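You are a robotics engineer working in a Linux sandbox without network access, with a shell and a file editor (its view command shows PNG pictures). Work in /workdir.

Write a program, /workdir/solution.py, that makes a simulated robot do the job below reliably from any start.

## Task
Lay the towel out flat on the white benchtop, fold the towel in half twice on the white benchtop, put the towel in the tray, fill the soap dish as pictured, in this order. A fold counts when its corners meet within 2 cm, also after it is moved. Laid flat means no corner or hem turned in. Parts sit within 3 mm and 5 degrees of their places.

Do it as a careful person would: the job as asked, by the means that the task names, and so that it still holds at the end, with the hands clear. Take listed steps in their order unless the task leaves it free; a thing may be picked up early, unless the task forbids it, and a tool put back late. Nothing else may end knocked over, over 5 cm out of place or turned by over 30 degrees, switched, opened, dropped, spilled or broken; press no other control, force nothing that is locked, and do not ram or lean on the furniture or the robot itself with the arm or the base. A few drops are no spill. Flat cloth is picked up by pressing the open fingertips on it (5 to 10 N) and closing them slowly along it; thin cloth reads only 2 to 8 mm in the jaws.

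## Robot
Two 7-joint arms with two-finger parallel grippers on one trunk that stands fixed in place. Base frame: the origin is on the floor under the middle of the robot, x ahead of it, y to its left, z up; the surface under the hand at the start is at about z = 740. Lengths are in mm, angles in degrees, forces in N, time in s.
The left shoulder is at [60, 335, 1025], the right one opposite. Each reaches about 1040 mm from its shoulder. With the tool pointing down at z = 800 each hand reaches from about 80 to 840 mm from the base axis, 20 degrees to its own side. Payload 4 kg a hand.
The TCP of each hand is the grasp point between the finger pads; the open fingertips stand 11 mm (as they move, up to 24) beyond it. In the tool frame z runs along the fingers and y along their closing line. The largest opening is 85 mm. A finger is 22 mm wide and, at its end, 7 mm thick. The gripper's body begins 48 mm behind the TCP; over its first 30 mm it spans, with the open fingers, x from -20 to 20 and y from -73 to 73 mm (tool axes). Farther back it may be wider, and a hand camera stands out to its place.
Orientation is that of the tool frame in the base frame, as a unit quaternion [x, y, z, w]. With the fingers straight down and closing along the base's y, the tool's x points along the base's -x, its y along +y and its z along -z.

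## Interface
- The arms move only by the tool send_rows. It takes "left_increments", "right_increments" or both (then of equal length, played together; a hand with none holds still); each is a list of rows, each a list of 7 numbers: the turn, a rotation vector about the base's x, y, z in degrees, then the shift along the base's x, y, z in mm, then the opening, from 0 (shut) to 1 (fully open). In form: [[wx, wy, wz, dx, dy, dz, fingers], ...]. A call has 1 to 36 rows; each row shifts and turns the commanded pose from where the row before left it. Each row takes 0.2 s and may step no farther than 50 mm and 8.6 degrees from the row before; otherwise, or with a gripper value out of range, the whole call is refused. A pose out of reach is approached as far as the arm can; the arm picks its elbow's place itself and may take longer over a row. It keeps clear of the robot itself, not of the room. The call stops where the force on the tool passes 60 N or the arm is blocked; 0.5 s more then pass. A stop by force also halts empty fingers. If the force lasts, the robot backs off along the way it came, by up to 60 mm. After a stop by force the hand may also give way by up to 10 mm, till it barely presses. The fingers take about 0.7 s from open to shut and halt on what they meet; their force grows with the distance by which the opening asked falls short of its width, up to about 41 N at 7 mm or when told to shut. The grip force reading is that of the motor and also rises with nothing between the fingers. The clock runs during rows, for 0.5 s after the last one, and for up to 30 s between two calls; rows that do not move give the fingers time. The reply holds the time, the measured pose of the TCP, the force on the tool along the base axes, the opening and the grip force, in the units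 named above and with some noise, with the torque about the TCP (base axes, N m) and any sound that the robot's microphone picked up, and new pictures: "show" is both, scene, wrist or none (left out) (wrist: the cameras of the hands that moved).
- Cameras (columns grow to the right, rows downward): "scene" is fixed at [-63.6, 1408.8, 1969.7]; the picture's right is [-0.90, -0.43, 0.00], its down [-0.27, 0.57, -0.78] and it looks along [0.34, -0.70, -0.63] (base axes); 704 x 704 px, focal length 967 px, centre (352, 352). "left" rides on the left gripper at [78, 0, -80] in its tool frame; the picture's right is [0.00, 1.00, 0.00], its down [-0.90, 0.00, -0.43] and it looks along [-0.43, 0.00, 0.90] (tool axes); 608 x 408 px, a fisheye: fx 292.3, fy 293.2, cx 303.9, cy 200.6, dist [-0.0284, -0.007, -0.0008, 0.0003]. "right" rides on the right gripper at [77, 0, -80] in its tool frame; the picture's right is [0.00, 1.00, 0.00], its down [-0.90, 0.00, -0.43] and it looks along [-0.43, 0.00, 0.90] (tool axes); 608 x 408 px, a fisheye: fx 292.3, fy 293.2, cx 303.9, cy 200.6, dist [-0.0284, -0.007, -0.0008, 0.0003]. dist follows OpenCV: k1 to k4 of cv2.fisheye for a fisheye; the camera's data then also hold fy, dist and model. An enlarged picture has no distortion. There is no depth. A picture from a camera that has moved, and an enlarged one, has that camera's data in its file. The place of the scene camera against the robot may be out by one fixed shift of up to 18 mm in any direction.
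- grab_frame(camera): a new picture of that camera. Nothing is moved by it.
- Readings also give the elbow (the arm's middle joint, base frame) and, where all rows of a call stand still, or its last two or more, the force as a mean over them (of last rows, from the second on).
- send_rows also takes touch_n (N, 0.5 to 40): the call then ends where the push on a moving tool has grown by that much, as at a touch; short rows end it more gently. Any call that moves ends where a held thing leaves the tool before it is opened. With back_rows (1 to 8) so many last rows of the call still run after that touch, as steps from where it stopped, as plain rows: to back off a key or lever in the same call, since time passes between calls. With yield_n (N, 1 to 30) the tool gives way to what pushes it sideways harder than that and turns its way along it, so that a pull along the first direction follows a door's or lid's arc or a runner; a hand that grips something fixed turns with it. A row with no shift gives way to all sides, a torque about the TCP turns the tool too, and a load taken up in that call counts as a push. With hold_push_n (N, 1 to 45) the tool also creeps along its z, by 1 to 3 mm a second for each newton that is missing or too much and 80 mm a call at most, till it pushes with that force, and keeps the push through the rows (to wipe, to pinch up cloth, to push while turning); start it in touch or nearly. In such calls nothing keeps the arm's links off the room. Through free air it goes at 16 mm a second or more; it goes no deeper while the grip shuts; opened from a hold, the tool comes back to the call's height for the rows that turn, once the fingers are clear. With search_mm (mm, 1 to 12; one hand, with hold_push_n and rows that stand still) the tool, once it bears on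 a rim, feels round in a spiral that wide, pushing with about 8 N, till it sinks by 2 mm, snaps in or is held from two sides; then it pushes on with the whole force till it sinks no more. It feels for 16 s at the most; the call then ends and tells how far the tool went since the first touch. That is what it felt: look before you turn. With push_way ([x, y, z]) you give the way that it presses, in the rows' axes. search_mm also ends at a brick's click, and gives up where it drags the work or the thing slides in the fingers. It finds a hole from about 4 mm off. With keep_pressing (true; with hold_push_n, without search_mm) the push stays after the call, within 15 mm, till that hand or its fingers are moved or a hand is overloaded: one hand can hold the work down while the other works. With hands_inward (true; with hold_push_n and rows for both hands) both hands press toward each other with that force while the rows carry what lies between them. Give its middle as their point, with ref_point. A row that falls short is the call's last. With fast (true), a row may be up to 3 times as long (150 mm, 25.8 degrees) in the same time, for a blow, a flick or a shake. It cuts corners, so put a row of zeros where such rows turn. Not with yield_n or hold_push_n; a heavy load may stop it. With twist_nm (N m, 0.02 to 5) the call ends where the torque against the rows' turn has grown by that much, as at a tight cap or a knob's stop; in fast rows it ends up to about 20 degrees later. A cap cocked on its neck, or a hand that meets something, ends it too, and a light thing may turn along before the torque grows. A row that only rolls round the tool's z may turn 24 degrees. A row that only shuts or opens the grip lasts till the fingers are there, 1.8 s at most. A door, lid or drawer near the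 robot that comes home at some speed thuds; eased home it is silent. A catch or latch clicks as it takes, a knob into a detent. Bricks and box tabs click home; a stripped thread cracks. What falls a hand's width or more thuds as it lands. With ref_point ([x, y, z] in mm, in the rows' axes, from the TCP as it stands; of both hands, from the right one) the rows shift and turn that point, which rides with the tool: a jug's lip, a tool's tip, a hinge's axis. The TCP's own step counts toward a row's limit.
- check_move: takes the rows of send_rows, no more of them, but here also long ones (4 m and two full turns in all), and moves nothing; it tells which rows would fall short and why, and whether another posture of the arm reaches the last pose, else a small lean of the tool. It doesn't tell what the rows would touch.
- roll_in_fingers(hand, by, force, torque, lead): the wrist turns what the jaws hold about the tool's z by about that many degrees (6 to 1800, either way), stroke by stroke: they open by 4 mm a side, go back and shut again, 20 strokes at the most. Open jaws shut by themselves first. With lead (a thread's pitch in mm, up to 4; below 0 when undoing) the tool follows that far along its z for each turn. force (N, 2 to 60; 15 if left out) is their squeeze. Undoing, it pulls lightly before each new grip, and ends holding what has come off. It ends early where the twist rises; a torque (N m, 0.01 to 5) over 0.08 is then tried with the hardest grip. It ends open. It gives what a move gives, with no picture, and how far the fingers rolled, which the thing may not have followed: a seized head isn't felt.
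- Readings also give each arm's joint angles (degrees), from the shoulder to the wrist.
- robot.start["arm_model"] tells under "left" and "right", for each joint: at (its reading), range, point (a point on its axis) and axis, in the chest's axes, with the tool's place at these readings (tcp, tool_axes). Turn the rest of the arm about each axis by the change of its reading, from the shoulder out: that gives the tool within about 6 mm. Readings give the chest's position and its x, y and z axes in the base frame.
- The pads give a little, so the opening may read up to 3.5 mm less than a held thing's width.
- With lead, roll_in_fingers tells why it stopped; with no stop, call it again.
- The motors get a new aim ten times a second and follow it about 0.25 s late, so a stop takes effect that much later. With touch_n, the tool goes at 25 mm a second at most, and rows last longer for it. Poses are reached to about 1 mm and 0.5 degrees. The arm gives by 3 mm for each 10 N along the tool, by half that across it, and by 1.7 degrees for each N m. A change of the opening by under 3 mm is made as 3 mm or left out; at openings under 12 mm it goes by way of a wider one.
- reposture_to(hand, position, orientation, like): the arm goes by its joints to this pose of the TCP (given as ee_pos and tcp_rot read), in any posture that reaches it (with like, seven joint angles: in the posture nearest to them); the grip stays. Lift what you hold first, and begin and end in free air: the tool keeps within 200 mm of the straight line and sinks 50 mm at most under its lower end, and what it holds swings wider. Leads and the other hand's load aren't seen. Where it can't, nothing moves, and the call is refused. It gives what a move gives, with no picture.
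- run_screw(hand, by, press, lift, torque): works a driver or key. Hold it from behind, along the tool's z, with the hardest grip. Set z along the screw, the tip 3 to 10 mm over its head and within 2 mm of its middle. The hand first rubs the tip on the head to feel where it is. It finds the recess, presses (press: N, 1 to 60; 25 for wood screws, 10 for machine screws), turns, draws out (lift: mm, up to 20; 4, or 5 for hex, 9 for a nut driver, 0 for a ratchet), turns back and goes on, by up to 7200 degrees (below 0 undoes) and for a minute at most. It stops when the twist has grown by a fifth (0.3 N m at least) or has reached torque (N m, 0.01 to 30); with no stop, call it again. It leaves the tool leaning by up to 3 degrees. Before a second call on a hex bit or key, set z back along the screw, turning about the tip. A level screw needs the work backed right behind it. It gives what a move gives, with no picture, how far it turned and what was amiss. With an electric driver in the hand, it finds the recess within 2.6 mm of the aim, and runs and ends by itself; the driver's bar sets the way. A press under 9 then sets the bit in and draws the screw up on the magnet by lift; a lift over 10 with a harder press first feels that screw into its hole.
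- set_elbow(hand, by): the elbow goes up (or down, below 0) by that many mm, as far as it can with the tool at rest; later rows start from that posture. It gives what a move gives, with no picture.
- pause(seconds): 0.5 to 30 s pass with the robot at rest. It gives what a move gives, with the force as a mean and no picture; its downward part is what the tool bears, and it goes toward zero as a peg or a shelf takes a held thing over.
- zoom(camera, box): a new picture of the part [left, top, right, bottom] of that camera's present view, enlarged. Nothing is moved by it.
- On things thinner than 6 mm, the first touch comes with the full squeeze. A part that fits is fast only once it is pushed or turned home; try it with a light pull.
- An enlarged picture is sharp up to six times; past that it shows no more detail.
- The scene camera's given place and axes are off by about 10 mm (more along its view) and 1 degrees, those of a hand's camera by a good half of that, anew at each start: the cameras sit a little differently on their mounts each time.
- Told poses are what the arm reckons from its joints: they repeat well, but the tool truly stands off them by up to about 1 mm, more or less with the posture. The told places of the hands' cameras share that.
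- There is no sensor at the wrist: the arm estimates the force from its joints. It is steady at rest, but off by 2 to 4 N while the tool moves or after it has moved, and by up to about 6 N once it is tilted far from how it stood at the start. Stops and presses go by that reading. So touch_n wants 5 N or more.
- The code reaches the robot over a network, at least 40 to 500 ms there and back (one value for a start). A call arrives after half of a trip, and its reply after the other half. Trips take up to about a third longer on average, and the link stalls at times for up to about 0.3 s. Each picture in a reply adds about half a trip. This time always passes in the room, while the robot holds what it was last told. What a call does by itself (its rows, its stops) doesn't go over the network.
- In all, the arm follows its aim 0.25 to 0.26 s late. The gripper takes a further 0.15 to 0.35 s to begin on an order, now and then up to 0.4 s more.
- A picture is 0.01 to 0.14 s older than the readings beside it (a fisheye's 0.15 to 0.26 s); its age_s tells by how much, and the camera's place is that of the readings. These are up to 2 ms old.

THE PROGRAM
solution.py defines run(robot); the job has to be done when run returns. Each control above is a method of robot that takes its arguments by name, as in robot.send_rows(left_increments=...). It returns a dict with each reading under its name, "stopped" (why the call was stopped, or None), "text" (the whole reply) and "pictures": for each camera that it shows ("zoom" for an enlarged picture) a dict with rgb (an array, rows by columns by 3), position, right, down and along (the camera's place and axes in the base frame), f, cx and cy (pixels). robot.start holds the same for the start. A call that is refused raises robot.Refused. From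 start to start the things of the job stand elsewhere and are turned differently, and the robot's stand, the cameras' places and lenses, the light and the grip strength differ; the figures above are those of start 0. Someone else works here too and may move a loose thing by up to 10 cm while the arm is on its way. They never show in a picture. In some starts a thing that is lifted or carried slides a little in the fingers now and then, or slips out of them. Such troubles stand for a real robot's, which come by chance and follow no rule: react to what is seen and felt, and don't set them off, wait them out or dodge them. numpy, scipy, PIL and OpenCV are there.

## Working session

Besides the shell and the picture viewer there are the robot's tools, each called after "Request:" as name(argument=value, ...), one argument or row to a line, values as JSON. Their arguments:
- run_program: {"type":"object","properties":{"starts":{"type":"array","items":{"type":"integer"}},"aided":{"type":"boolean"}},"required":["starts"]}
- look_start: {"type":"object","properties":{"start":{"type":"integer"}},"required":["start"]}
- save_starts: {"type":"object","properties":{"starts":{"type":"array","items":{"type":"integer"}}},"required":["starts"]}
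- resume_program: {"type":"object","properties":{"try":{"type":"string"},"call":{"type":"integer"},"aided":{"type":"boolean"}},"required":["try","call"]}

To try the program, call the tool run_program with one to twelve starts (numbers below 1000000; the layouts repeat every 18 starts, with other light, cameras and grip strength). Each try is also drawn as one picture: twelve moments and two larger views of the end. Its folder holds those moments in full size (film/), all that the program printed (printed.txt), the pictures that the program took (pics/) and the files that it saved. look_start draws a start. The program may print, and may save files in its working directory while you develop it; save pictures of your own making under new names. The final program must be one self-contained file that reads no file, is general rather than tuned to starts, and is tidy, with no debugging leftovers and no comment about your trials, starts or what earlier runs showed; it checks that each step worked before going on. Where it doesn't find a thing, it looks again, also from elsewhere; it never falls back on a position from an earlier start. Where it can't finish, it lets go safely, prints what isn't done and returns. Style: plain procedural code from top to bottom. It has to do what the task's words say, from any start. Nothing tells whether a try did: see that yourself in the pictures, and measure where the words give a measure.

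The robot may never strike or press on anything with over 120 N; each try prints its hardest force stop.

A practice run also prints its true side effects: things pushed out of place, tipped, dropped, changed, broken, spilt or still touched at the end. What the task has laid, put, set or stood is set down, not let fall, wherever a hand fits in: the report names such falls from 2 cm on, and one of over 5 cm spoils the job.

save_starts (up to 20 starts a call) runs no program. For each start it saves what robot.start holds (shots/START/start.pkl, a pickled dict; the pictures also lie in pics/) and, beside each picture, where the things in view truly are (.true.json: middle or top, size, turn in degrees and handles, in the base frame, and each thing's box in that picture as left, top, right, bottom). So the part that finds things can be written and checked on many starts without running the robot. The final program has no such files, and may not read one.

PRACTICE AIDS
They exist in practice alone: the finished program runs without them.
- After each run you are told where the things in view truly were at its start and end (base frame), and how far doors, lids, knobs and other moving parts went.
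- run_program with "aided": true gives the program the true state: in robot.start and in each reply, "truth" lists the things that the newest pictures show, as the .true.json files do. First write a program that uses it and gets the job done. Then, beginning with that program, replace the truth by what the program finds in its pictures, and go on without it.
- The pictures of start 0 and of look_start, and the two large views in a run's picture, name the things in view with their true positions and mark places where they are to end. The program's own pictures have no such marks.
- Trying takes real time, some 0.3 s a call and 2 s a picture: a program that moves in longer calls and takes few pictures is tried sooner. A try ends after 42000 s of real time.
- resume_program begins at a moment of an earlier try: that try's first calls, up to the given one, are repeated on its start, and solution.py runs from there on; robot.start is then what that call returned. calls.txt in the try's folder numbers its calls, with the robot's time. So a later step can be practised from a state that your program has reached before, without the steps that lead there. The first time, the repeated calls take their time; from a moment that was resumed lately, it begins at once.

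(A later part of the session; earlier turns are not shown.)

Request:
run_program(
  starts=[28,30,31,33,34,35,19,20,23,24,27,29],
  aided=true,
)

```text
start 28: the program ran to its end; ended at 1130 s after 571 calls; force stops 0; side effects: none; picture: runs/050_start28/film.png
truly, at the start (base frame, mm): towel middle [585.0, 63.0, 761.0], its own corners [[670.0, 107.0, 743.0], [614.0, -34.0, 743.0], [626.0, -21.0, 761.0], [547.0, 180.0, 743.0]], 28% lying open; white benchtop top [700.0, 60.0, 740.0], turned -90.0 degrees; wash tray top [538.0, 322.0, 746.0], turned -91.0 degrees; soap dish middle [629.0, -161.0, 765.0], turned -116.0 degrees; drain grid middle [469.0, -232.0, 746.0], turned 113.0 degrees; loofah pad middle [572.0, -299.0, 745.0], turned 134.0 degrees; round soap middle [486.0, -338.0, 748.0], turned -64.0 degrees; dish lid middle [412.0, -87.0, 754.0], turned -180.0 degrees; tray middle [538.0, 322.0, 754.0], turned -91.0 degrees
truly, at the end (base frame, mm): towel middle [537.0, 329.0, 758.0], its own corners [[640.0, 383.0, 761.0], [641.0, 391.0, 753.0], [634.0, 394.0, 749.0], [631.0, 383.0, 779.0]], 26% lying open; white benchtop top [700.0, 60.0, 740.0], turned -90.0 degrees; wash tray top [538.0, 322.0, 746.0], turned -91.0 degrees; soap dish middle [629.0, -160.0, 765.0], turned -116.0 degrees; drain grid middle [630.0, -160.0, 751.0], turned 118.0 degrees; loofah pad middle [631.0, -161.0, 762.0], turned 134.0 degrees; round soap middle [629.0, -160.0, 775.0], turned -66.0 degrees; dish lid middle [630.0, -160.0, 799.0], turned -180.0 degrees; turmeric carton middle [450.0, -615.0, 749.0], turned -82.0 degrees; gift box left front ear middle [440.0, -745.0, 741.0], turned to -0.0 degrees (shut 90.0, open 0.0);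 peel carton middle [550.0, -610.0, 749.0], turned -100.0 degrees; gift box left side middle [540.0, -744.0, 741.0], turned to -0.0 degrees (shut 90.0, open 0.0); gift box inner wall middle [387.0, -850.0, 741.0], turned to 0.0 degrees (shut 90.0, open 0.0); gift box wall top middle [414.0, -850.0, 741.0], turned to -0.0 degrees (shut 90.0, open 0.0)
truly, parts that move: gift box left front ear turns from 90 (shut) to 0 (open) degrees: -0 at the start, -0 to -0 on the way, -0 at the end; gift box left side turns from 90 (shut) to 0 (open) degrees: -0 at the start, -0 to -0 on the way, -0 at the end; gift box left back ear turns from 90 (shut) to 0 (open) degrees: 0 at the start, 0 to 0 on the way, 0 at the end; gift box left lid wing turns from 90 (shut) to 0 (open) degrees: 0 at the start, 0 to 0 on the way, 0 at the end; gift box inner wall turns from 90 (shut) to 0 (open) degrees: 0 at the start, 0 to 0 on the way, 0 at the end; gift box wall top turns from 90 (shut) to 0 (open) degrees: -0 at the start, -0 to -0 on the way, -0 at the end

start 30: the program ran to its end; ended at 899 s after 459 calls; force stops 0; side effects: none; picture: runs/050_start30/film.png
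truly, at the start (base frame, mm): towel middle [452.0, -37.0, 761.0], its own corners [[543.0, 3.0, 743.0], [472.0, -133.0, 743.0], [492.0, -115.0, 763.0], [430.0, 74.0, 743.0]], 27% lying open; white benchtop top [700.0, -40.0, 740.0], turned -90.0 degrees; wash tray top [616.0, 239.0, 746.0], turned -107.0 degrees; soap dish middle [565.0, -353.0, 765.0], turned -92.0 degrees; drain grid middle [417.0, -298.0, 746.0], turned 141.0 degrees; loofah pad middle [659.0, -331.0, 745.0], turned 152.0 degrees; round soap middle [528.0, -477.0, 748.0], turned -158.0 degrees; dish lid middle [723.0, -461.0, 754.0], turned 82.0 degrees; tray middle [616.0, 239.0, 754.0], turned -107.0 degrees; peel carton middle [550.0, -710.0, 749.0], turned -100.0 degrees; turmeric carton middle [450.0, -715.0, 749.0], turned -82.0 degrees
truly, at the end (base frame, mm): towel middle [613.0, 247.0, 758.0], its own corners [[728.0, 266.0, 760.0], [732.0, 276.0, 754.0], [728.0, 279.0, 749.0], [715.0, 277.0, 778.0]], 27% lying open; white benchtop top [700.0, -40.0, 740.0], turned -90.0 degrees; wash tray top [612.0, 241.0, 746.0], turned -108.0 degrees; soap dish middle [565.0, -355.0, 765.0], turned -93.0 degrees; drain grid middle [564.0, -355.0, 751.0], turned 140.0 degrees; loofah pad middle [565.0, -357.0, 762.0], turned 148.0 degrees; round soap middle [564.0, -355.0, 775.0], turned -157.0 degrees; dish lid middle [565.0, -355.0, 799.0], turned 82.0 degrees; turmeric carton middle [450.0, -715.0, 749.0], turned -82.0 degrees; peel carton middle [550.0, -710.0, 749.0], turned -100.0 degrees
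truly, parts that move: gift box left front ear turns from 90 (shut) to 0 (open) degrees: -0 at the start, -0 to -0 on the way, -0 at the end; gift box left side turns from 90 (shut) to 0 (open) degrees: -0 at the start, -0 to -0 on the way, -0 at the end; gift box left back ear turns from 90 (shut) to 0 (open) degrees: 0 at the start, 0 to 0 on the way, 0 at the end; gift box front wall turns from 90 (shut) to 0 (open) degrees: -0 at the start, -0 to -0 on the way, -0 at the end; gift box left lid wing turns from 90 (shut) to 0 (open) degrees: 0 at the start, 0 to 0 on the way, 0 at the end; gift box back wall turns from 90 (shut) to 0 (open) degrees: -0 at the start, -0 to -0 on the way, -0 at the end; gift box inner wall turns from 90 (shut) to 0 (open) degrees: 0 at the start, 0 to 0 on the way, 0 at the end

start 31: the program ran to its end; ended at 653 s after 327 calls; force stops 0; side effects: none; picture: runs/050_start31/film.png
truly, at the start (base frame, mm): towel middle [513.0, -47.0, 761.0], its own corners [[615.0, -44.0, 743.0], [506.0, -147.0, 743.0], [466.0, -180.0, 783.0], [536.0, 63.0, 744.0]], 30% lying open; white benchtop top [700.0, -40.0, 740.0], turned -90.0 degrees; wash tray top [541.0, 256.0, 746.0], turned -120.0 degrees; soap dish middle [438.0, -444.0, 765.0], turned -171.0 degrees; drain grid middle [431.0, -280.0, 746.0], turned 147.0 degrees; loofah pad middle [658.0, -409.0, 745.0], turned -170.0 degrees; round soap middle [576.0, -505.0, 748.0], turned -55.0 degrees; dish lid middle [569.0, -374.0, 754.0], turned -171.0 degrees; tray middle [541.0, 256.0, 754.0], turned -120.0 degrees; turmeric carton middle [450.0, -715.0, 749.0], turned -82.0 degrees; peel carton middle [550.0, -710.0, 749.0], turned -100.0 degrees
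truly, at the end (base frame, mm): towel middle [542.0, 258.0, 758.0], its own corners [[650.0, 269.0, 775.0], [659.0, 267.0, 749.0], [663.0, 267.0, 754.0], [662.0, 265.0, 760.0]], 26% lying open; white benchtop top [700.0, -40.0, 740.0], turned -90.0 degrees; wash tray top [541.0, 256.0, 746.0], turned -120.0 degrees; soap dish middle [441.0, -413.0, 765.0], turned -170.0 degrees; drain grid middle [440.0, -413.0, 751.0], turned 147.0 degrees; loofah pad middle [440.0, -413.0, 762.0], turned 167.0 degrees; round soap middle [440.0, -413.0, 775.0], turned -56.0 degrees; dish lid middle [442.0, -413.0, 799.0], turned -171.0 degrees; turmeric carton middle [450.0, -715.0, 749.0], turned -82.0 degrees; peel carton middle [550.0, -710.0, 749.0], turned -100.0 degrees
truly, parts that move: gift box left front ear turns from 90 (shut) to 0 (open) degrees: -0 at the start, -0 to -0 on the way, -0 at the end; gift box left side turns from 90 (shut) to 0 (open) degrees: -0 at the start, -0 to -0 on the way, -0 at the end; gift box left back ear turns from 90 (shut) to 0 (open) degrees: 0 at the start, 0 to 0 on the way, 0 at the end; gift box front wall turns from 90 (shut) to 0 (open) degrees: -0 at the start, -0 to -0 on the way, -0 at the end; gift box left lid wing turns from 90 (shut) to 0 (open) degrees: 0 at the start, 0 to 0 on the way, 0 at the end; gift box wall top turns from 90 (shut) to 0 (open) degrees: -0 at the start, -0 to -0 on the way, -0 at the end; gift box inner wall turns from 90 (shut) to 0 (open) degrees: 0 at the start, 0 to 0 on the way, 0 at the end

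start 33: the program ran to its end; ended at 506 s after 285 calls; force stops 0; side effects: none; picture: runs/050_start33/film.png
truly, at the start (base frame, mm): towel middle [554.0, 134.0, 761.0], its own corners [[653.0, 124.0, 743.0], [526.0, 45.0, 743.0], [516.0, 17.0, 783.0], [592.0, 250.0, 744.0]], 29% lying open; white benchtop top [700.0, 110.0, 740.0], turned -90.0 degrees; wash tray top [516.0, 447.0, 746.0], turned -73.0 degrees; soap dish middle [429.0, -36.0, 765.0], turned -179.0 degrees; drain grid middle [559.0, -90.0, 746.0], turned -152.0 degrees; loofah pad middle [473.0, -346.0, 745.0], turned 175.0 degrees; round soap middle [388.0, -227.0, 748.0], turned 175.0 degrees; dish lid middle [573.0, -288.0, 754.0], turned 75.0 degrees; tray middle [516.0, 447.0, 754.0], turned -73.0 degrees; peel carton middle [550.0, -560.0, 749.0], turned -100.0 degrees; soap leaflet middle [887.0, -129.0, 873.0], turned -74.0 degrees; turmeric carton middle [450.0, -565.0, 749.0], turned -82.0 degrees
truly, at the end (base frame, mm): towel middle [516.0, 456.0, 759.0], its own corners [[596.0, 541.0, 767.0], [587.0, 547.0, 750.0], [596.0, 540.0, 754.0], [598.0, 540.0, 760.0]], 26% lying open; white benchtop top [700.0, 110.0, 740.0], turned -90.0 degrees; wash tray top [517.0, 449.0, 746.0], turned -73.0 degrees; soap dish middle [432.0, -36.0, 765.0], turned -179.0 degrees; drain grid middle [433.0, -36.0, 751.0], turned -152.0 degrees; loofah pad middle [433.0, -35.0, 762.0], turned 171.0 degrees; round soap middle [434.0, -35.0, 775.0], turned 174.0 degrees; dish lid middle [433.0, -36.0, 799.0], turned 75.0 degrees; turmeric carton middle [450.0, -565.0, 749.0], turned -82.0 degrees; gift box left front ear middle [440.0, -695.0, 741.0], turned to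 -0.0 degrees (shut 90.0, open 0.0); peel carton middle [550.0, -560.0, 749.0], turned -100.0 degrees; tray middle [517.0, 449.0, 754.0], turned -73.0 degrees; gift box inner wall middle [387.0, -800.0, 741.0], turned to 0.0 degrees (shut 90.0, open 0.0); gift box wall top middle [414.0, -800.0, 741.0], turned to -0.0 degrees (shut 90.0, open 0.0); gift box left side middle [540.0, -694.0, 741.0], turned to -0.0 degrees (shut 90.0, open 0.0); gift box front wall middle [442.0, -800.0, 741.0], turned to -0.0 degrees (shut 90.0, open 0.0)
truly, parts that move: gift box left front ear turns from 90 (shut) to 0 (open) degrees: -0 at the start, -0 to -0 on the way, -0 at the end; gift box left side turns from 90 (shut) to 0 (open) degrees: -0 at the start, -0 to -0 on the way, -0 at the end; gift box left back ear turns from 90 (shut) to 0 (open) degrees: 0 at the start, 0 to 0 on the way, 0 at the end; gift box left lid wing turns from 90 (shut) to 0 (open) degrees: 0 at the start, 0 to 0 on the way, 0 at the end; gift box inner wall turns from 90 (shut) to 0 (open) degrees: 0 at the start, 0 to 0 on the way, 0 at the end; gift box wall top turns from 90 (shut) to 0 (open) degrees: -0 at the start, -0 to -0 on the way, -0 at the end; gift box front wall turns from 90 (shut) to 0 (open) degrees: -0 at the start, -0 to -0 on the way, -0 at the end

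start 34: the program ran to its end; ended at 1033 s after 491 calls; force stops 0; side effects: none; picture: runs/050_start34/film.png
truly, at the start (base frame, mm): towel middle [355.0, 68.0, 762.0], its own corners [[437.0, 123.0, 743.0], [402.0, -24.0, 743.0], [411.0, -4.0, 760.0], [305.0, 181.0, 743.0]], 28% lying open; white benchtop top [600.0, 60.0, 740.0], turned -90.0 degrees; wash tray top [441.0, 365.0, 746.0], turned -66.0 degrees; soap dish middle [412.0, -161.0, 765.0], turned 91.0 degrees; drain grid middle [294.0, -119.0, 746.0], turned -5.0 degrees; loofah pad middle [546.0, -254.0, 745.0], turned -119.0 degrees; round soap middle [285.0, -390.0, 748.0], turned 116.0 degrees; dish lid middle [418.0, -336.0, 754.0], turned 129.0 degrees; soap leaflet middle [762.0, -140.0, 873.0], turned -75.0 degrees; tray middle [441.0, 365.0, 754.0], turned -66.0 degrees
truly, at the end (base frame, mm): towel middle [437.0, 368.0, 758.0], its own corners [[500.0, 470.0, 754.0], [505.0, 466.0, 759.0], [497.0, 463.0, 768.0], [496.0, 469.0, 749.0]], 26% lying open; white benchtop top [600.0, 60.0, 740.0], turned -90.0 degrees; wash tray top [441.0, 365.0, 746.0], turned -66.0 degrees; soap dish middle [413.0, -160.0, 765.0], turned 90.0 degrees; drain grid middle [413.0, -161.0, 751.0], turned -7.0 degrees; loofah pad middle [413.0, -161.0, 762.0], turned -123.0 degrees; round soap middle [413.0, -160.0, 775.0], turned 116.0 degrees; dish lid middle [413.0, -160.0, 799.0], turned 129.0 degrees; turmeric carton middle [350.0, -615.0, 749.0], turned -82.0 degrees; peel carton middle [450.0, -610.0, 749.0], turned -100.0 degrees; gift box left front ear middle [340.0, -745.0, 741.0], turned to -0.0 degrees (shut 90.0, open 0.0); gift box left side middle [440.0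, -744.0, 741.0], turned to -0.0 degrees (shut 90.0, open 0.0); rosewater carton middle [540.0, -615.0, 749.0], turned -86.0 degrees; tray middle [441.0, 365.0, 754.0], turned -66.0 degrees; gift box left back ear middle [538.0, -745.0, 741.0], turned to 0.0 degrees (shut 90.0, open 0.0); gift box front wall middle [342.0, -850.0, 741.0], turned to -0.0 degrees (shut 90.0, open 0.0)
truly, parts that move: gift box left front ear turns from 90 (shut) to 0 (open) degrees: -0 at the start, -0 to -0 on the way, -0 at the end; gift box left side turns from 90 (shut) to 0 (open) degrees: -0 at the start, -0 to -0 on the way, -0 at the end; gift box inner wall turns from 90 (shut) to 0 (open) degrees: 0 at the start, 0 to 0 on the way, 0 at the end; gift box wall top turns from 90 (shut) to 0 (open) degrees: -0 at the start, -0 to -0 on the way, -0 at the end; gift box left back ear turns from 90 (shut) to 0 (open) degrees: 0 at the start, 0 to 0 on the way, 0 at the end; gift box front wall turns from 90 (shut) to 0 (open) degrees: -0 at the start, -0 to -0 on the way, -0 at the end; gift box left lid wing turns from 90 (shut) to 0 (open) degrees: 0 at the start, 0 to 0 on the way, 0 at the end

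start 35: the program ran to its end; ended at 608 s after 330 calls; force stops 0; side effects: none; picture: runs/050_start35/film.png
truly, at the start (base frame, mm): towel middle [511.0, -21.0, 762.0], its own corners [[604.0, -3.0, 743.0], [508.0, -119.0, 743.0], [527.0, -109.0, 768.0], [504.0, 101.0, 743.0]], 27% lying open; white benchtop top [700.0, -40.0, 740.0], turned -90.0 degrees; wash tray top [556.0, 227.0, 746.0], turned -98.0 degrees; soap dish middle [552.0, -419.0, 765.0], turned 120.0 degrees; drain grid middle [394.0, -473.0, 746.0], turned 96.0 degrees; loofah pad middle [511.0, -222.0, 745.0], turned 170.0 degrees; round soap middle [435.0, -361.0, 748.0], turned 43.0 degrees; dish lid middle [703.0, -454.0, 754.0], turned 166.0 degrees; peel carton middle [550.0, -710.0, 749.0], turned -100.0 degrees; turmeric carton middle [450.0, -715.0, 749.0], turned -82.0 degrees; tray middle [556.0, 227.0, 754.0], turned -98.0 degrees; rosewater carton middle [640.0, -715.0, 749.0], turned -86.0 degrees
truly, at the end (base frame, mm): towel middle [556.0, 232.0, 758.0], its own corners [[664.0, 280.0, 755.0], [669.0, 274.0, 760.0], [656.0, 278.0, 768.0], [664.0, 285.0, 749.0]], 26% lying open; white benchtop top [700.0, -40.0, 740.0], turned -90.0 degrees; wash tray top [556.0, 227.0, 746.0], turned -98.0 degrees; soap dish middle [560.0, -408.0, 765.0], turned 120.0 degrees; drain grid middle [559.0, -408.0, 751.0], turned 95.0 degrees; loofah pad middle [559.0, -408.0, 762.0], turned 176.0 degrees; round soap middle [558.0, -409.0, 775.0], turned 43.0 degrees; dish lid middle [559.0, -409.0, 799.0], turned 166.0 degrees; turmeric carton middle [450.0, -715.0, 749.0], turned -82.0 degrees; peel carton middle [550.0, -710.0, 749.0], turned -100.0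 degrees
truly, parts that move: gift box left front ear turns from 90 (shut) to 0 (open) degrees: -0 at the start, -0 to -0 on the way, -0 at the end; gift box left side turns from 90 (shut) to 0 (open) degrees: -0 at the start, -0 to -0 on the way, -0 at the end; gift box left back ear turns from 90 (shut) to 0 (open) degrees: 0 at the start, 0 to 0 on the way, 0 at the end; gift box left lid wing turns from 90 (shut) to 0 (open) degrees: 0 at the start, 0 to 0 on the way, 0 at the end

start 19: the program ran to its end; ended at 511 s after 289 calls; force stops 0; side effects: none; picture: runs/050_start19/film.png
truly, at the start (base frame, mm): towel middle [638.0, -118.0, 762.0], its own corners [[730.0, -81.0, 743.0], [652.0, -208.0, 743.0], [657.0, -240.0, 783.0], [617.0, 3.0, 743.0]], 29% lying open; white benchtop top [800.0, -90.0, 740.0], turned -90.0 degrees; wash tray top [644.0, 235.0, 746.0], turned -102.0 degrees; soap dish middle [564.0, -445.0, 765.0], turned 85.0 degrees; drain grid middle [585.0, -558.0, 746.0], turned 167.0 degrees; loofah pad middle [475.0, -479.0, 745.0], turned 103.0 degrees; round soap middle [538.0, -302.0, 748.0], turned -24.0 degrees; dish lid middle [702.0, -426.0, 754.0], turned -110.0 degrees; tray middle [644.0, 235.0, 754.0], turned -102.0 degrees
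truly, at the end (base frame, mm): towel middle [643.0, 232.0, 759.0], its own corners [[744.0, 291.0, 768.0], [741.0, 291.0, 749.0], [744.0, 284.0, 754.0], [745.0, 288.0, 759.0]], 25% lying open; white benchtop top [800.0, -90.0, 740.0], turned -90.0 degrees; wash tray top [644.0, 235.0, 746.0], turned -102.0 degrees; soap dish middle [540.0, -429.0, 765.0], turned 85.0 degrees; drain grid middle [539.0, -429.0, 751.0], turned 164.0 degrees; loofah pad middle [539.0, -431.0, 762.0], turned 101.0 degrees; round soap middle [541.0, -432.0, 775.0], turned -24.0 degrees; dish lid middle [540.0, -429.0, 799.0], turned -110.0 degrees; turmeric carton middle [550.0, -765.0, 749.0], turned -82.0 degrees
truly, parts that move: gift box left back ear turns from 90 (shut) to 0 (open) degrees: 0 at the start, 0 to 0 on the way, 0 at the end; gift box left side turns from 90 (shut) to 0 (open) degrees: -0 at the start, -0 to -0 on the way, -0 at the end; gift box left front ear turns from 90 (shut) to 0 (open) degrees: -0 at the start, -0 to -0 on the way, -0 at the end; gift box left lid wing turns from 90 (shut) to 0 (open) degrees: 0 at the start, 0 to 0 on the way, 0 at the end; gift box inner wall turns from 90 (shut) to 0 (open) degrees: 0 at the start, 0 to 0 on the way, 0 at the end; gift box wall top turns from 90 (shut) to 0 (open) degrees: -0 at the start, -0 to -0 on the way, -0 at the end

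start 20: the program ran to its end; ended at 489 s after 283 calls; force stops 0; side effects: none; picture: runs/050_start20/film.png
truly, at the start (base frame, mm): towel middle [572.0, -6.0, 761.0], its own corners [[667.0, 21.0, 743.0], [579.0, -104.0, 743.0], [599.0, -100.0, 763.0], [563.0, 114.0, 743.0]], 28% lying open; white benchtop top [700.0, -40.0, 740.0], turned -90.0 degrees; wash tray top [537.0, 276.0, 746.0], turned -67.0 degrees; soap dish middle [557.0, -476.0, 765.0], turned -8.0 degrees; drain grid middle [571.0, -345.0, 746.0], turned -15.0 degrees; loofah pad middle [706.0, -421.0, 745.0], turned 107.0 degrees; round soap middle [469.0, -370.0, 748.0], turned -76.0 degrees; dish lid middle [672.0, -212.0, 754.0], turned -82.0 degrees; tray middle [537.0, 276.0, 754.0], turned -67.0 degrees; peel carton middle [550.0, -710.0, 749.0], turned -100.0 degrees; turmeric carton middle [450.0, -715.0, 749.0], turned -82.0 degrees; rosewater carton middle [640.0, -715.0, 749.0], turned -86.0 degrees; soap leaflet middle [928.0, -286.0, 873.0], turned -92.0 degrees
truly, at the end (base frame, mm): towel middle [537.0, 278.0, 758.0], its own corners [[596.0, 376.0, 772.0], [587.0, 383.0, 749.0], [598.0, 382.0, 754.0], [599.0, 379.0, 760.0]], 26% lying open; white benchtop top [700.0, -40.0, 740.0], turned -90.0 degrees; wash tray top [537.0, 276.0, 746.0], turned -67.0 degrees; soap dish middle [557.0, -476.0, 765.0], turned -8.0 degrees; drain grid middle [557.0, -476.0, 751.0], turned -17.0 degrees; loofah pad middle [557.0, -476.0, 762.0], turned 104.0 degrees; round soap middle [557.0, -474.0, 775.0], turned -75.0 degrees; dish lid middle [557.0, -476.0, 799.0], turned -85.0 degrees; turmeric carton middle [450.0, -715.0, 749.0], turned -82.0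 degrees; peel carton middle [550.0, -710.0, 749.0], turned -100.0 degrees
truly, parts that move: gift box left back ear turns from 90 (shut) to 0 (open) degrees: 0 at the start, 0 to 0 on the way, 0 at the end; gift box left lid wing turns from 90 (shut) to 0 (open) degrees: 0 at the start, 0 to 0 on the way, 0 at the end; gift box left side turns from 90 (shut) to 0 (open) degrees: -0 at the start, -0 to -0 on the way, -0 at the end; gift box left front ear turns from 90 (shut) to 0 (open) degrees: -0 at the start, -0 to -0 on the way, -0 at the end; gift box inner wall turns from 90 (shut) to 0 (open) degrees: 0 at the start, 0 to 0 on the way, 0 at the end; gift box wall top turns from 90 (shut) to 0 (open) degrees: -0 at the start, -0 to -0 on the way, -0 at the end; gift box back wall turns from 90 (shut) to 0 (open) degrees: -0 at the start, -0 to -0 on the way, -0 at the end; gift box front wall turns from 90 (shut) to 0 (open) degrees: -0 at the start, -0 to -0 on the way, -0 at the end

start 23: the program ran to its end; ended at 1975 s after 873 calls; force stops 0; side effects: none; picture: runs/050_start23/film.png
truly, at the start (base frame, mm): towel middle [444.0, 3.0, 761.0], its own corners [[529.0, 51.0, 743.0], [480.0, -93.0, 743.0], [486.0, -85.0, 765.0], [405.0, 118.0, 743.0]], 28% lying open; white benchtop top [600.0, -40.0, 740.0], turned -90.0 degrees; wash tray top [413.0, 274.0, 746.0], turned -105.0 degrees; soap dish middle [549.0, -282.0, 765.0], turned 89.0 degrees; drain grid middle [359.0, -417.0, 746.0], turned 43.0 degrees; loofah pad middle [379.0, -517.0, 745.0], turned 179.0 degrees; round soap middle [430.0, -201.0, 748.0], turned -87.0 degrees; dish lid middle [588.0, -427.0, 754.0], turned 133.0 degrees; tray middle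 [413.0, 274.0, 754.0], turned -105.0 degrees; peel carton middle [450.0, -710.0, 749.0], turned -100.0 degrees; rosewater carton middle [540.0, -715.0, 749.0], turned -86.0 degrees; turmeric carton middle [350.0, -715.0, 749.0], turned -82.0 degrees; soap leaflet middle [785.0, -239.0, 873.0], turned -83.0 degrees
truly, at the end (base frame, mm): towel middle [388.0, -134.0, 743.0], its own corners [[252.0, 66.0, 743.0], [244.0, -331.0, 743.0], [535.0, -326.0, 745.0], [539.0, 58.0, 743.0]], 97% lying open; white benchtop top [600.0, -40.0, 740.0], turned -90.0 degrees; wash tray top [413.0, 274.0, 746.0], turned -105.0 degrees; soap dish middle [578.0, -281.0, 765.0], turned 89.0 degrees; drain grid middle [577.0, -281.0, 751.0], turned 43.0 degrees; loofah pad middle [577.0, -281.0, 762.0], turned 178.0 degrees; round soap middle [579.0, -281.0, 775.0], turned -86.0 degrees; dish lid middle [578.0, -282.0, 799.0], turned 133.0 degrees; turmeric carton middle [350.0, -715.0, 749.0], turned -82.0 degrees; peel carton middle [450.0, -710.0, 749.0], turned -100.0 degrees; cooler shelf middle [495.0, 755.0, 756.0], turned -90.0 degrees; shelf rest middle [495.0, 755.0, 746.0], turned -90.0 degrees; rosewater carton middle [540.0, -715.0, 749.0], turned -86.0 degrees; funnel middle [450.0, 835.0, 755.0], turned -90.0 degrees; gift box left front ear middle [340.0, -844.0, 741.0], turned to -0.0 degrees (shut 90.0, open 0.0)
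truly, parts that move: gift box left side turns from 90 (shut) to 0 (open) degrees: -0 at the start, -0 to -0 on the way, -0 at the end; gift box left back ear turns from 90 (shut) to 0 (open) degrees: 0 at the start, 0 to 0 on the way, 0 at the end; gift box left front ear turns from 90 (shut) to 0 (open) degrees: -0 at the start, -0 to -0 on the way, -0 at the end; gift box left lid wing turns from 90 (shut) to 0 (open) degrees: 0 at the start, 0 to 0 on the way, 0 at the end
towel: the towel is not folded and in the tray

start 24: the program ran to its end; ended at 1057 s after 448 calls; force stops 0; side effects: none; picture: runs/050_start24/film.png
truly, at the start (base frame, mm): towel middle [628.0, 61.0, 761.0], its own corners [[719.0, 104.0, 743.0], [655.0, -36.0, 743.0], [632.0, -87.0, 785.0], [596.0, 184.0, 743.0]], 32% lying open; white benchtop top [750.0, 10.0, 740.0], turned -90.0 degrees; wash tray top [618.0, 335.0, 746.0], turned -121.0 degrees; soap dish middle [649.0, -324.0, 765.0], turned 170.0 degrees; drain grid middle [617.0, -443.0, 746.0], turned 100.0 degrees; loofah pad middle [568.0, -223.0, 745.0], turned 173.0 degrees; round soap middle [499.0, -304.0, 748.0], turned 53.0 degrees; dish lid middle [769.0, -369.0, 754.0], turned 18.0 degrees; tray middle [618.0, 335.0, 754.0], turned -121.0 degrees
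truly, at the end (base frame, mm): towel middle [620.0, 339.0, 759.0], its own corners [[732.0, 354.0, 754.0], [742.0, 349.0, 759.0], [736.0, 344.0, 766.0], [731.0, 356.0, 749.0]], 26% lying open; white benchtop top [750.0, 10.0, 740.0], turned -90.0 degrees; wash tray top [618.0, 335.0, 746.0], turned -121.0 degrees; soap dish middle [657.0, -310.0, 765.0], turned 170.0 degrees; drain grid middle [657.0, -309.0, 751.0], turned 101.0 degrees; loofah pad middle [658.0, -310.0, 762.0], turned 168.0 degrees; round soap middle [658.0, -308.0, 775.0], turned 55.0 degrees; dish lid middle [658.0, -309.0, 799.0], turned 18.0 degrees; turmeric carton middle [500.0, -665.0, 749.0], turned -82.0 degrees; gift box left front ear middle [490.0, -795.0, 741.0], turned to -0.0 degrees (shut 90.0, open 0.0); peel carton middle [600.0, -660.0, 749.0], turned -100.0 degrees
truly, parts that move: gift box left front ear turns from 90 (shut) to 0 (open) degrees: -0 at the start, -0 to -0 on the way, -0 at the end; gift box left side turns from 90 (shut) to 0 (open) degrees: -0 at the start, -0 to -0 on the way, -0 at the end; gift box left back ear turns from 90 (shut) to 0 (open) degrees: 0 at the start, 0 to 0 on the way, 0 at the end; gift box inner wall turns from 90 (shut) to 0 (open) degrees: 0 at the start, 0 to 0 on the way, 0 at the end; gift box wall top turns from 90 (shut) to 0 (open) degrees: -0 at the start, -0 to -0 on the way, -0 at the end; gift box left lid wing turns from 90 (shut) to 0 (open) degrees: 0 at the start, 0 to 0 on the way, 0 at the end

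start 27: the program ran to its end; ended at 1649 s after 738 calls; force stops 0; side effects: none; picture: runs/050_start27/film.png
truly, at the start (base frame, mm): towel middle [532.0, 141.0, 761.0], its own corners [[627.0, 171.0, 743.0], [537.0, 48.0, 743.0], [541.0, 39.0, 777.0], [523.0, 261.0, 743.0]], 28% lying open; white benchtop top [750.0, 110.0, 740.0], turned -90.0 degrees; wash tray top [634.0, 455.0, 746.0], turned -117.0 degrees; soap dish middle [430.0, -136.0, 765.0], turned 78.0 degrees; drain grid middle [479.0, -2.0, 746.0], turned 132.0 degrees; loofah pad middle [734.0, -177.0, 745.0], turned -62.0 degrees; round soap middle [481.0, -236.0, 748.0], turned 29.0 degrees; dish lid middle [599.0, -231.0, 754.0], turned 110.0 degrees; tray middle [634.0, 455.0, 754.0], turned -117.0 degrees
truly, at the end (base frame, mm): towel middle [452.0, 52.0, 749.0], its own corners [[375.0, 25.0, 766.0], [465.0, -186.0, 743.0], [475.0, -43.0, 748.0], [434.0, 275.0, 775.0]], 47% lying open; white benchtop top [750.0, 110.0, 740.0], turned -90.0 degrees; wash tray top [645.0, 439.0, 746.0], turned -113.0 degrees; soap dish middle [430.0, -372.0, 765.0], turned 78.0 degrees; drain grid middle [430.0, -372.0, 751.0], turned 130.0 degrees; loofah pad middle [430.0, -372.0, 762.0], turned -61.0 degrees; round soap middle [428.0, -374.0, 775.0], turned 33.0 degrees; dish lid middle [431.0, -372.0, 799.0], turned 107.0 degrees; turmeric carton middle [500.0, -565.0, 749.0], turned -82.0 degrees; gift box left front ear middle [490.0, -695.0, 741.0], turned to -0.0 degrees (shut 90.0, open 0.0); gift box inner wall middle [437.0, -800.0, 741.0], turned to 0.0 degrees (shut 90.0, open 0.0); gift box wall top middle [464.0, -800.0, 741.0], turned to -0.0 degrees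 (shut 90.0, open 0.0); peel carton middle [600.0, -560.0, 749.0], turned -100.0 degrees; gift box front wall middle [492.0, -800.0, 741.0], turned to -0.0 degrees (shut 90.0, open 0.0)
truly, parts that move: gift box left front ear turns from 90 (shut) to 0 (open) degrees: -0 at the start, -0 to -0 on the way, -0 at the end; gift box left side turns from 90 (shut) to 0 (open) degrees: -0 at the start, -0 to -0 on the way, -0 at the end; gift box left back ear turns from 90 (shut) to 0 (open) degrees: 0 at the start, 0 to 0 on the way, 0 at the end; gift box inner wall turns from 90 (shut) to 0 (open) degrees: 0 at the start, 0 to 0 on the way, 0 at the end; gift box front wall turns from 90 (shut) to 0 (open) degrees: -0 at the start, -0 to -0 on the way, -0 at the end; gift box left lid wing turns from 90 (shut) to 0 (open) degrees: 0 at the start, 0 to 0 on the way, 0 at the end; gift box wall top turns from 90 (shut) to 0 (open) degrees: -0 at the start, -0 to -0 on the way, -0 at the end
towel: time

start 29: the program ran to its end; ended at 532 s after 285 calls; force stops 0; side effects: none; picture: runs/050_start29/film.png
truly, at the start (base frame, mm): towel middle [555.0, 72.0, 761.0], its own corners [[643.0, 117.0, 743.0], [581.0, -25.0, 743.0], [592.0, -16.0, 764.0], [519.0, 190.0, 743.0]], 28% lying open; white benchtop top [700.0, 60.0, 740.0], turned -90.0 degrees; wash tray top [580.0, 362.0, 746.0], turned -74.0 degrees; soap dish middle [647.0, -149.0, 765.0], turned -49.0 degrees; drain grid middle [446.0, -382.0, 746.0], turned 83.0 degrees; loofah pad middle [646.0, -265.0, 745.0], turned -111.0 degrees; round soap middle [506.0, -307.0, 748.0], turned 96.0 degrees; dish lid middle [531.0, -204.0, 754.0], turned -37.0 degrees; tray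 middle [580.0, 362.0, 754.0], turned -74.0 degrees; turmeric carton middle [450.0, -615.0, 749.0], turned -82.0 degrees; peel carton middle [550.0, -610.0, 749.0], turned -100.0 degrees
truly, at the end (base frame, mm): towel middle [575.0, 361.0, 759.0], its own corners [[645.0, 449.0, 772.0], [650.0, 458.0, 749.0], [654.0, 451.0, 754.0], [652.0, 445.0, 760.0]], 26% lying open; white benchtop top [700.0, 60.0, 740.0], turned -90.0 degrees; wash tray top [580.0, 362.0, 746.0], turned -74.0 degrees; soap dish middle [647.0, -148.0, 765.0], turned -49.0 degrees; drain grid middle [647.0, -148.0, 751.0], turned 80.0 degrees; loofah pad middle [649.0, -148.0, 762.0], turned -108.0 degrees; round soap middle [646.0, -147.0, 775.0], turned 96.0 degrees; dish lid middle [648.0, -149.0, 799.0], turned -37.0 degrees; turmeric carton middle [450.0, -615.0, 749.0], turned -82.0 degrees; gift box left front ear middle [440.0, -745.0, 741.0], turned to -0.0 degrees (shut 90.0, open 0.0); peel carton middle [550.0, -610.0, 749.0], turned -100.0 degrees; gift box left side middle [540.0, -744.0, 741.0], turned to -0.0 degrees (shut 90.0, open 0.0); gift box inner wall middle [387.0, -850.0, 741.0], turned to 0.0 degrees (shut 90.0, open 0.0); gift box wall top middle [414.0, -850.0, 741.0], turned to -0.0 degrees (shut 90.0, open 0.0)
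truly, parts that move: gift box left front ear turns from 90 (shut) to 0 (open) degrees: -0 at the start, -0 to -0 on the way, -0 at the end; gift box left side turns from 90 (shut) to 0 (open) degrees: -0 at the start, -0 to -0 on the way, -0 at the end; gift box left back ear turns from 90 (shut) to 0 (open) degrees: 0 at the start, 0 to 0 on the way, 0 at the end; gift box left lid wing turns from 90 (shut) to 0 (open) degrees: 0 at the start, 0 to 0 on the way, 0 at the end; gift box front wall turns from 90 (shut) to 0 (open) degrees: -0 at the start, -0 to -0 on the way, -0 at the end; gift box inner wall turns from 90 (shut) to 0 (open) degrees: 0 at the start, 0 to 0 on the way, 0 at the end; gift box wall top turns from 90 (shut) to 0 (open) degrees: -0 at the start, -0 to -0 on the way, -0 at the end; gift box back wall turns from 90 (shut) to 0 (open) degrees: -0 at the start, -0 to -0 on the way, -0 at the end
```

```bash
cd /workdir; python dev/story.py 050 2>&1 | cut -c1-260 | head -150
```

```text
050_start19 m m m v0(0.29) U v1(0.46) v2(0.43) S v3(0.99) 
   F1 v4[160x402 f0.90 2,-13,z18 -1,1,z15] slide v5[159x402 f0.92 0,-14,z18 -2,0,z15] v6(0.50) v7(0.50) F2 v8[161x199 f0.94 MAX7 -4,2,z29 -7,-3,z14 -1,0,z9] v9(0.25) slide v10[160x199 f0.94 MAX6 -3,3,z29 -6,-3,z14 -1,0,z9] v11(0.26) TRAY v12[160x199 f0.94 MAX6
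050_start20 m m !!soap is not in fingers; m m m v0(0.28) U v1(0.40) v2(0.52) S v3(0.97) 
   F1 v4[160x405 f0.88 -1,-11,z22 -2,-1,z19] slide v5[155x405 f0.91 -1,-11,z22 -2,0,z18] v6(0.50) v7(0.50) F2 v8[156x204 f0.96 MAX9 -7,5,z31 -7,-4,z14 -1,0,z9] v9(0.26) slide v10[158x202 f0.95 MAX10 -7,6,z31 -7,-4,z14 -1,0,z9] v11(0.26) TRAY v12[155x204 f0.97 
050_start23 m m m v0(0.28) U v1(0.58) v2(0.45) S v3(0.98) 
   F1 v4[161x405 f0.88 -1,-19,z17 0,6,z15] slide v5[157x402 f0.92 -1,-19,z16 0,5,z14] v6(0.50) v7(0.50) U v8(0.29) v9(0.44) v10(0.58) S v11(0.91) U v12(0.49) v13(0.54) S v14(0.87) U v15(0.54) v16(0.44) S v17(0.99) S v18(0.98) 
   F1 !!right hand does not hold towel; v19[297x402 f0.97 -288,4,z3 -283,8,z3] S v20(0.97) 
   F1 !!left out of reach; v21[305x399 f0.95 -287,8,z3 291,5,z5] 
   F1 !!left out of reach; v22[305x399 f0.94 -287,8,z3 291,5,z5] 
   F1 !!left out of reach; v23[305x398 f0.95 -287,8,z3 291,5,z5] 
   F1 !!left out of reach; v24[305x398 f0.95 -287,8,z3 291,5,z5] 
   F1 !!right out of reach; v25[305x399 f0.95 -287,8,z3 291,5,z5] 
   F1 !!left out of reach; v26[305x398 f0.95 -287,8,z3 291,5,z5] 
   F1 !!right out of reach; v27[304x399 f0.95 -287,8,z3 291,5,z5] 
   F1 !!left out of reach; v28[305x398 f0.95 -287,8,z3 291,5,z5] 
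   F1 !!right out of reach; v29[305x399 f0.95 -287,8,z3 291,5,z5] 
   F1 !!left out of reach; v30[305x398 f0.95 -287,8,z3 291,5,z5] 
   F1 !!left out of reach; v31[305x398 f0.95 -287,8,z3 291,5,z5] 
   F1 !!left out of reach; v32[305x398 f0.95 -287,8,z3 291,5,z5] 
   F1 !!left out of reach; v33[305x398 f0.95 -287,8,z3 291,5,z5] 
   F1 !!left out of reach; v34[305x398 f0.95 -287,8,z3 291,5,z5] 
   F1 !!left out of reach; v35[305x399 f0.95 -287,8,z3 291,5,z5] 
   F1 !!left out of reach; v36[305x398 f0.95 -287,8,z3 291,5,z5] 
   F1 !!right out of reach; v37[305x399 f0.95 -287,8,z3 291,5,z5] 
   F1 !!left out of reach; v38[305x398 f0.95 -287,8,z3 291,5,z5] 
   F1 !!left out of reach; v39[305x399 f0.95 -287,8,z3 291,5,z5] 
   F1 !!left out of reach; v40[305x399 f0.95 -287,8,z3 291,5,z5] 
   F1 !!left out of reach; v41[305x399 f0.95 -287,8,z3 291,5,z5] 
   F1 !!right out of reach; v42[305x399 f0.95 -287,8,z3 291,5,z5] 
   F1 !!left out of reach; v43[305x399 f0.95 -287,8,z3 291,5,z5] 
   F1 !!left out of reach; v44[305x399 f0.95 -287,8,z3 291,5,z5] 
   F1 !!left out of reach; v45[305x399 f0.95 -287,8,z3 291,5,z5] 
   F1 !!left out of reach; v46[304x399 f0.95 -287,8,z3 291,5,z5] 
   F1 !!left out of reach; v47[305x399 f0.95 -287,8,z3 291,5,z5] 
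   F1 !!left out of reach; v48[304x398 f0.95 -287,8,z3 291,5,z5] 
   F1 !!left out of reach; v49[305x398 f0.95 -287,8,z3 291,5,z5] 
   F1 !!right out of reach; v50[305x398 f0.95 -287,8,z3 291,5,z5] 
   F1 !!left out of reach; v51[305x398 f0.95 -287,8,z3 291,5,z5] 
   F1 !!left out of reach; v52[305x399 f0.95 -287,8,z3 291,5,z5] 
   F1 !!left out of reach; v53[305x399 f0.94 -287,8,z3 291,5,z5] 
   F1 !!left out of reach; v54[305x399 f0.95 -287,8,z3 291,5,z5] 
   F1 !!right out of reach; v55[305x399 f0.95 -287,8,z3 291,5,z5] 
   F1 !!left out of reach; v56[304x398 f0.95 -287,8,z3 291,5,z5] 
   F1 !!left out of reach; v57[305x398 f0.95 -287,8,z3 291,5,z5] 
   F1 !!left out of reach; v58[305x398 f0.95 -287,8,z3 291,5,z5] 
   F1 !!left out of reach; v59[305x398 f0.95 -287,8,z3 291,5,z5] 
   F1 !!left out of reach; m i i i i
050_start24 m m m m v0(0.32) U v1(0.41) v2(0.51) S v3(0.97) S v4(0.97) S v5(0.98) 
   F1 v6[159x402 f0.92 0,-17,z21 -7,1,z19] slide v7[157x403 f0.94 0,-17,z20 -7,1,z17] v8(0.50) v9(0.50) F2 v10[161x206 f0.94 MAX9 -7,-2,z34 -8,-5,z15 -7,0,z9] v11(0.26) slide v12[160x201 f0.96 MAX9 -7,-1,z34 -8,-5,z15 -6,0,z9] v13(0.26) TRAY v14[162x207 f0.94 
   F1 v21[163x407 f0.89 3,-16,z22 0,-4,z18] slide v22[155x406 f0.93 3,-15,z21 -1,-4,z18] v23(0.50) v24(0.50) F2 v25[156x208 f0.94 MAX13 -6,-10,z22 0,-13,z14 1,-5,z9] v26(0.26) slide v27[157x207 f0.94 MAX13 -5,-9,z22 0,-13,z14 2,-5,z9] v28(0.26) TRAY v29[157x20
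050_start27 m m m m m v0(0.29) U v1(0.41) v2(0.63) v3(0.58) S v4(0.97) 
   F1 v5[164x404 f0.87 4,-4,z15 5,4,z15] slide v6[156x402 f0.92 3,-5,z14 5,4,z15] v7(0.51) v8(0.51) F2 v9[157x208 f0.94 MAX15 -1,9,z30 0,-6,z18 5,3,z9] v10(0.26) slide v11[154x208 f0.94 MAX16 -1,11,z30 0,-5,z17 5,4,z8] v12(0.26) U v13(0.15) !!left hand does no
   F1 v27[161x405 f0.90 1,-13,z24 -1,-6,z16] slide v28[154x403 f0.94 0,-14,z23 0,-6,z16] v29(0.50) v30(0.50) F2 v31[152x209 f0.94 MAX17 -6,7,z38 0,-9,z15 1,-6,z9] U v32(0.27) v33(0.24) v34(0.38) v35(0.38) S v36(0.86) U v37(0.47) v38(0.35) S v39(0.78) U v40(0.5
   F1 v44[155x402 f0.95 4,-13,z16 4,4,z15] slide v45[157x399 f0.95 4,-13,z16 4,3,z15] v46(0.50) v47(0.50) F2 v48[164x212 f0.90 MAX19 -6,-4,z29 -5,-15,z15 3,3,z10] v49(0.26) U v50(0.22) v51(0.40) v52(0.47) v53(0.46) v54(0.47) i i i i
050_start28 m m !!soap is not in fingers; m m m v0(0.28) U v1(0.44) v2(0.42) S v3(0.97) 
   F1 v4[160x404 f0.90 -9,-10,z17 3,5,z12] slide v5[159x402 f0.92 -10,-9,z17 3,5,z12] v6(0.52) v7(0.52) U v8(0.40) v9(0.51) v10(0.57) S v11(1.00) 
   F1 v12[159x405 f0.91 -4,-17,z19 6,8,z16] slide v13[159x403 f0.93 -4,-16,z19 5,8,z15] v14(0.52) v15(0.52) v16(0.52) U v17(0.44) v18(0.45) S v19(0.97) 
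   F1 v20[161x405 f0.89 -11,-12,z26 4,5,z12] slide v21[159x404 f0.92 -12,-10,z23 3,5,z13] v22(0.51) v23(0.51) U v24(0.30) v25(0.39) v26(0.40) v27(0.34) v28(0.35) U v29(0.54) v30(0.53) S v31(1.00) 
   F1 v32[154x405 f0.94 -5,-11,z19 0,5,z11] slide v33[152x404 f0.96 -5,-11,z18 0,6,z11] v34(0.51) v35(0.51) F2 v36[159x204 f0.94 MAX10 -8,7,z33 -6,-1,z16 1,5,z8] v37(0.25) slide v38[160x207 f0.93 MAX11 -7,9,z34 -6,-1,z16 2,5,z8] v39(0.26) TRAY v40[161x206 f0.9
050_start29 m m m m v0(0.28) U v1(0.40) v2(0.39) S v3(0.97) 
   F1 v4[160x401 f0.90 0,-15,z19 0,4,z17] slide v5[155x401 f0.94 -1,-15,z19 0,4,z14] v6(0.50) v7(0.50) F2 v8[159x207 f0.93 MAX7 -5,5,z30 -6,1,z14 1,2,z9] v9(0.26) slide v10[159x205 f0.93 MAX6 -4,5,z30 -6,0,z14 0,2,z9] v11(0.26) TRAY v12[162x208 f0.92 MAX6 -4,5
050_start30 m m m v0(0.27) U v1(0.45) v2(0.51) S v3(0.94) S v4(0.97) S v5(0.98) 
   F1 v6[162x401 f0.89 2,-5,z14 1,3,z21] slide v7[156x400 f0.92 2,-6,z14 0,3,z20] v8(0.51) v9(0.51) F2 v10[155x209 f0.93 MAX15 -7,5,z31 -4,-10,z23 3,3,z12] v11(0.26) slide v12[158x205 f0.92 MAX16 -7,5,z31 -4,-11,z19 3,3,z11] v13(0.26) TRAY v14[151x211 f0.90 MA
   F1 v23[157x403 f0.91 -3,-10,z25 2,3,z9] slide v24[153x403 f0.94 -4,-9,z24 2,2,z10] v25(0.51) v26(0.51) F2 !!left out of reach; v27[160x204 f0.93 MAX15 -7,6,z35 -10,-6,z14 2,3,z8] v28(0.26) slide v29[160x204 f0.92 MAX15 -7,7,z35 -11,-5,z14 2,3,z8] v30(0.26) 
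050_start31 m m !!loofah is not in fingers; m m m v0(0.30) U v1(0.23) v2(0.42) v3(0.57) S v4(0.96) S v5(0.99) 
   F1 v6[154x408 f0.95 6,-12,z18 4,-2,z16] slide v7[151x408 f0.96 6,-11,z17 4,-2,z15] v8(0.51) v9(0.51) F2 !!left out of reach; v10[155x207 f0.95 MAX12 -5,-1,z33 0,-12,z13 5,-3,z9] v11(0.26) slide v12[159x206 f0.92 MAX11 -4,0,z33 0,-11,z13 5,-3,z9] v13(0.26) T
050_start33 m m m m v0(0.29) U v1(0.36) v2(0.48) S v3(0.97) 
   F1 v4[162x405 f0.89 2,-15,z21 1,-1,z12] slide v5[157x404 f0.92 2,-15,z20 0,-2,z12] v6(0.51) v7(0.51) F2 v8[158x213 f0.94 MAX14 -2,-13,z24 -3,-14,z13 0,-2,z9] v9(0.26) slide v10[158x211 f0.96 MAX13 -2,-11,z24 -3,-13,z13 0,-2,z9] v11(0.26) TRAY v12[157x210 f0
050_start34 m m m m v0(0.28) U v1(0.43) v2(0.52) S v3(0.98) 
   F1 v4[157x406 f0.90 1,-11,z19 3,4,z12] slide v5[152x403 f0.94 1,-11,z18 3,4,z11] v6(0.50) v7(0.50) F2 v8[157x206 f0.93 MAX12 -7,5,z31 -5,-6,z16 3,4,z8] v9(0.26) slide v10[160x207 f0.91 MAX13 -7,7,z31 -6,-5,z16 3,5,z7] v11(0.26) TRAY v12[160x206 f0.93 MAX13 
   F1 v26[151x407 f0.97 -1,-13,z21 2,-1,z19] slide v27[154x406 f0.95 -2,-14,z21 1,-1,z19] v28(0.51) v29(0.51) F2 v30[158x210 f0.93 MAX10 -4,-3,z23 -4,-10,z12 4,-3,z9] v31(0.26) slide v32[161x207 f0.92 MAX11 -4,-2,z24 -4,-10,z12 4,-2,z9] v33(0.26) TRAY v34[159x
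050_start35 m m m v0(0.27) U v1(0.43) v2(0.54) S !!left hand does not hold towel; v3(0.35) U v4(0.38) v5(0.60) S v6(0.80) S v7(0.98) 
   F1 v8[151x409 f0.95 -3,-12,z20 -3,-1,z18] slide v9[153x408 f0.95 -3,-12,z20 -3,0,z18] v10(0.51) v11(0.51) F2 v12[161x210 f0.91 MAX13 -7,-5,z24 -5,-13,z14 0,-1,z9] v13(0.26) slide v14[159x209 f0.93 MAX13 -5,-4,z24 -5,-13,z14 0,-1,z9] v15(0.26) TRAY v16[159x2
```

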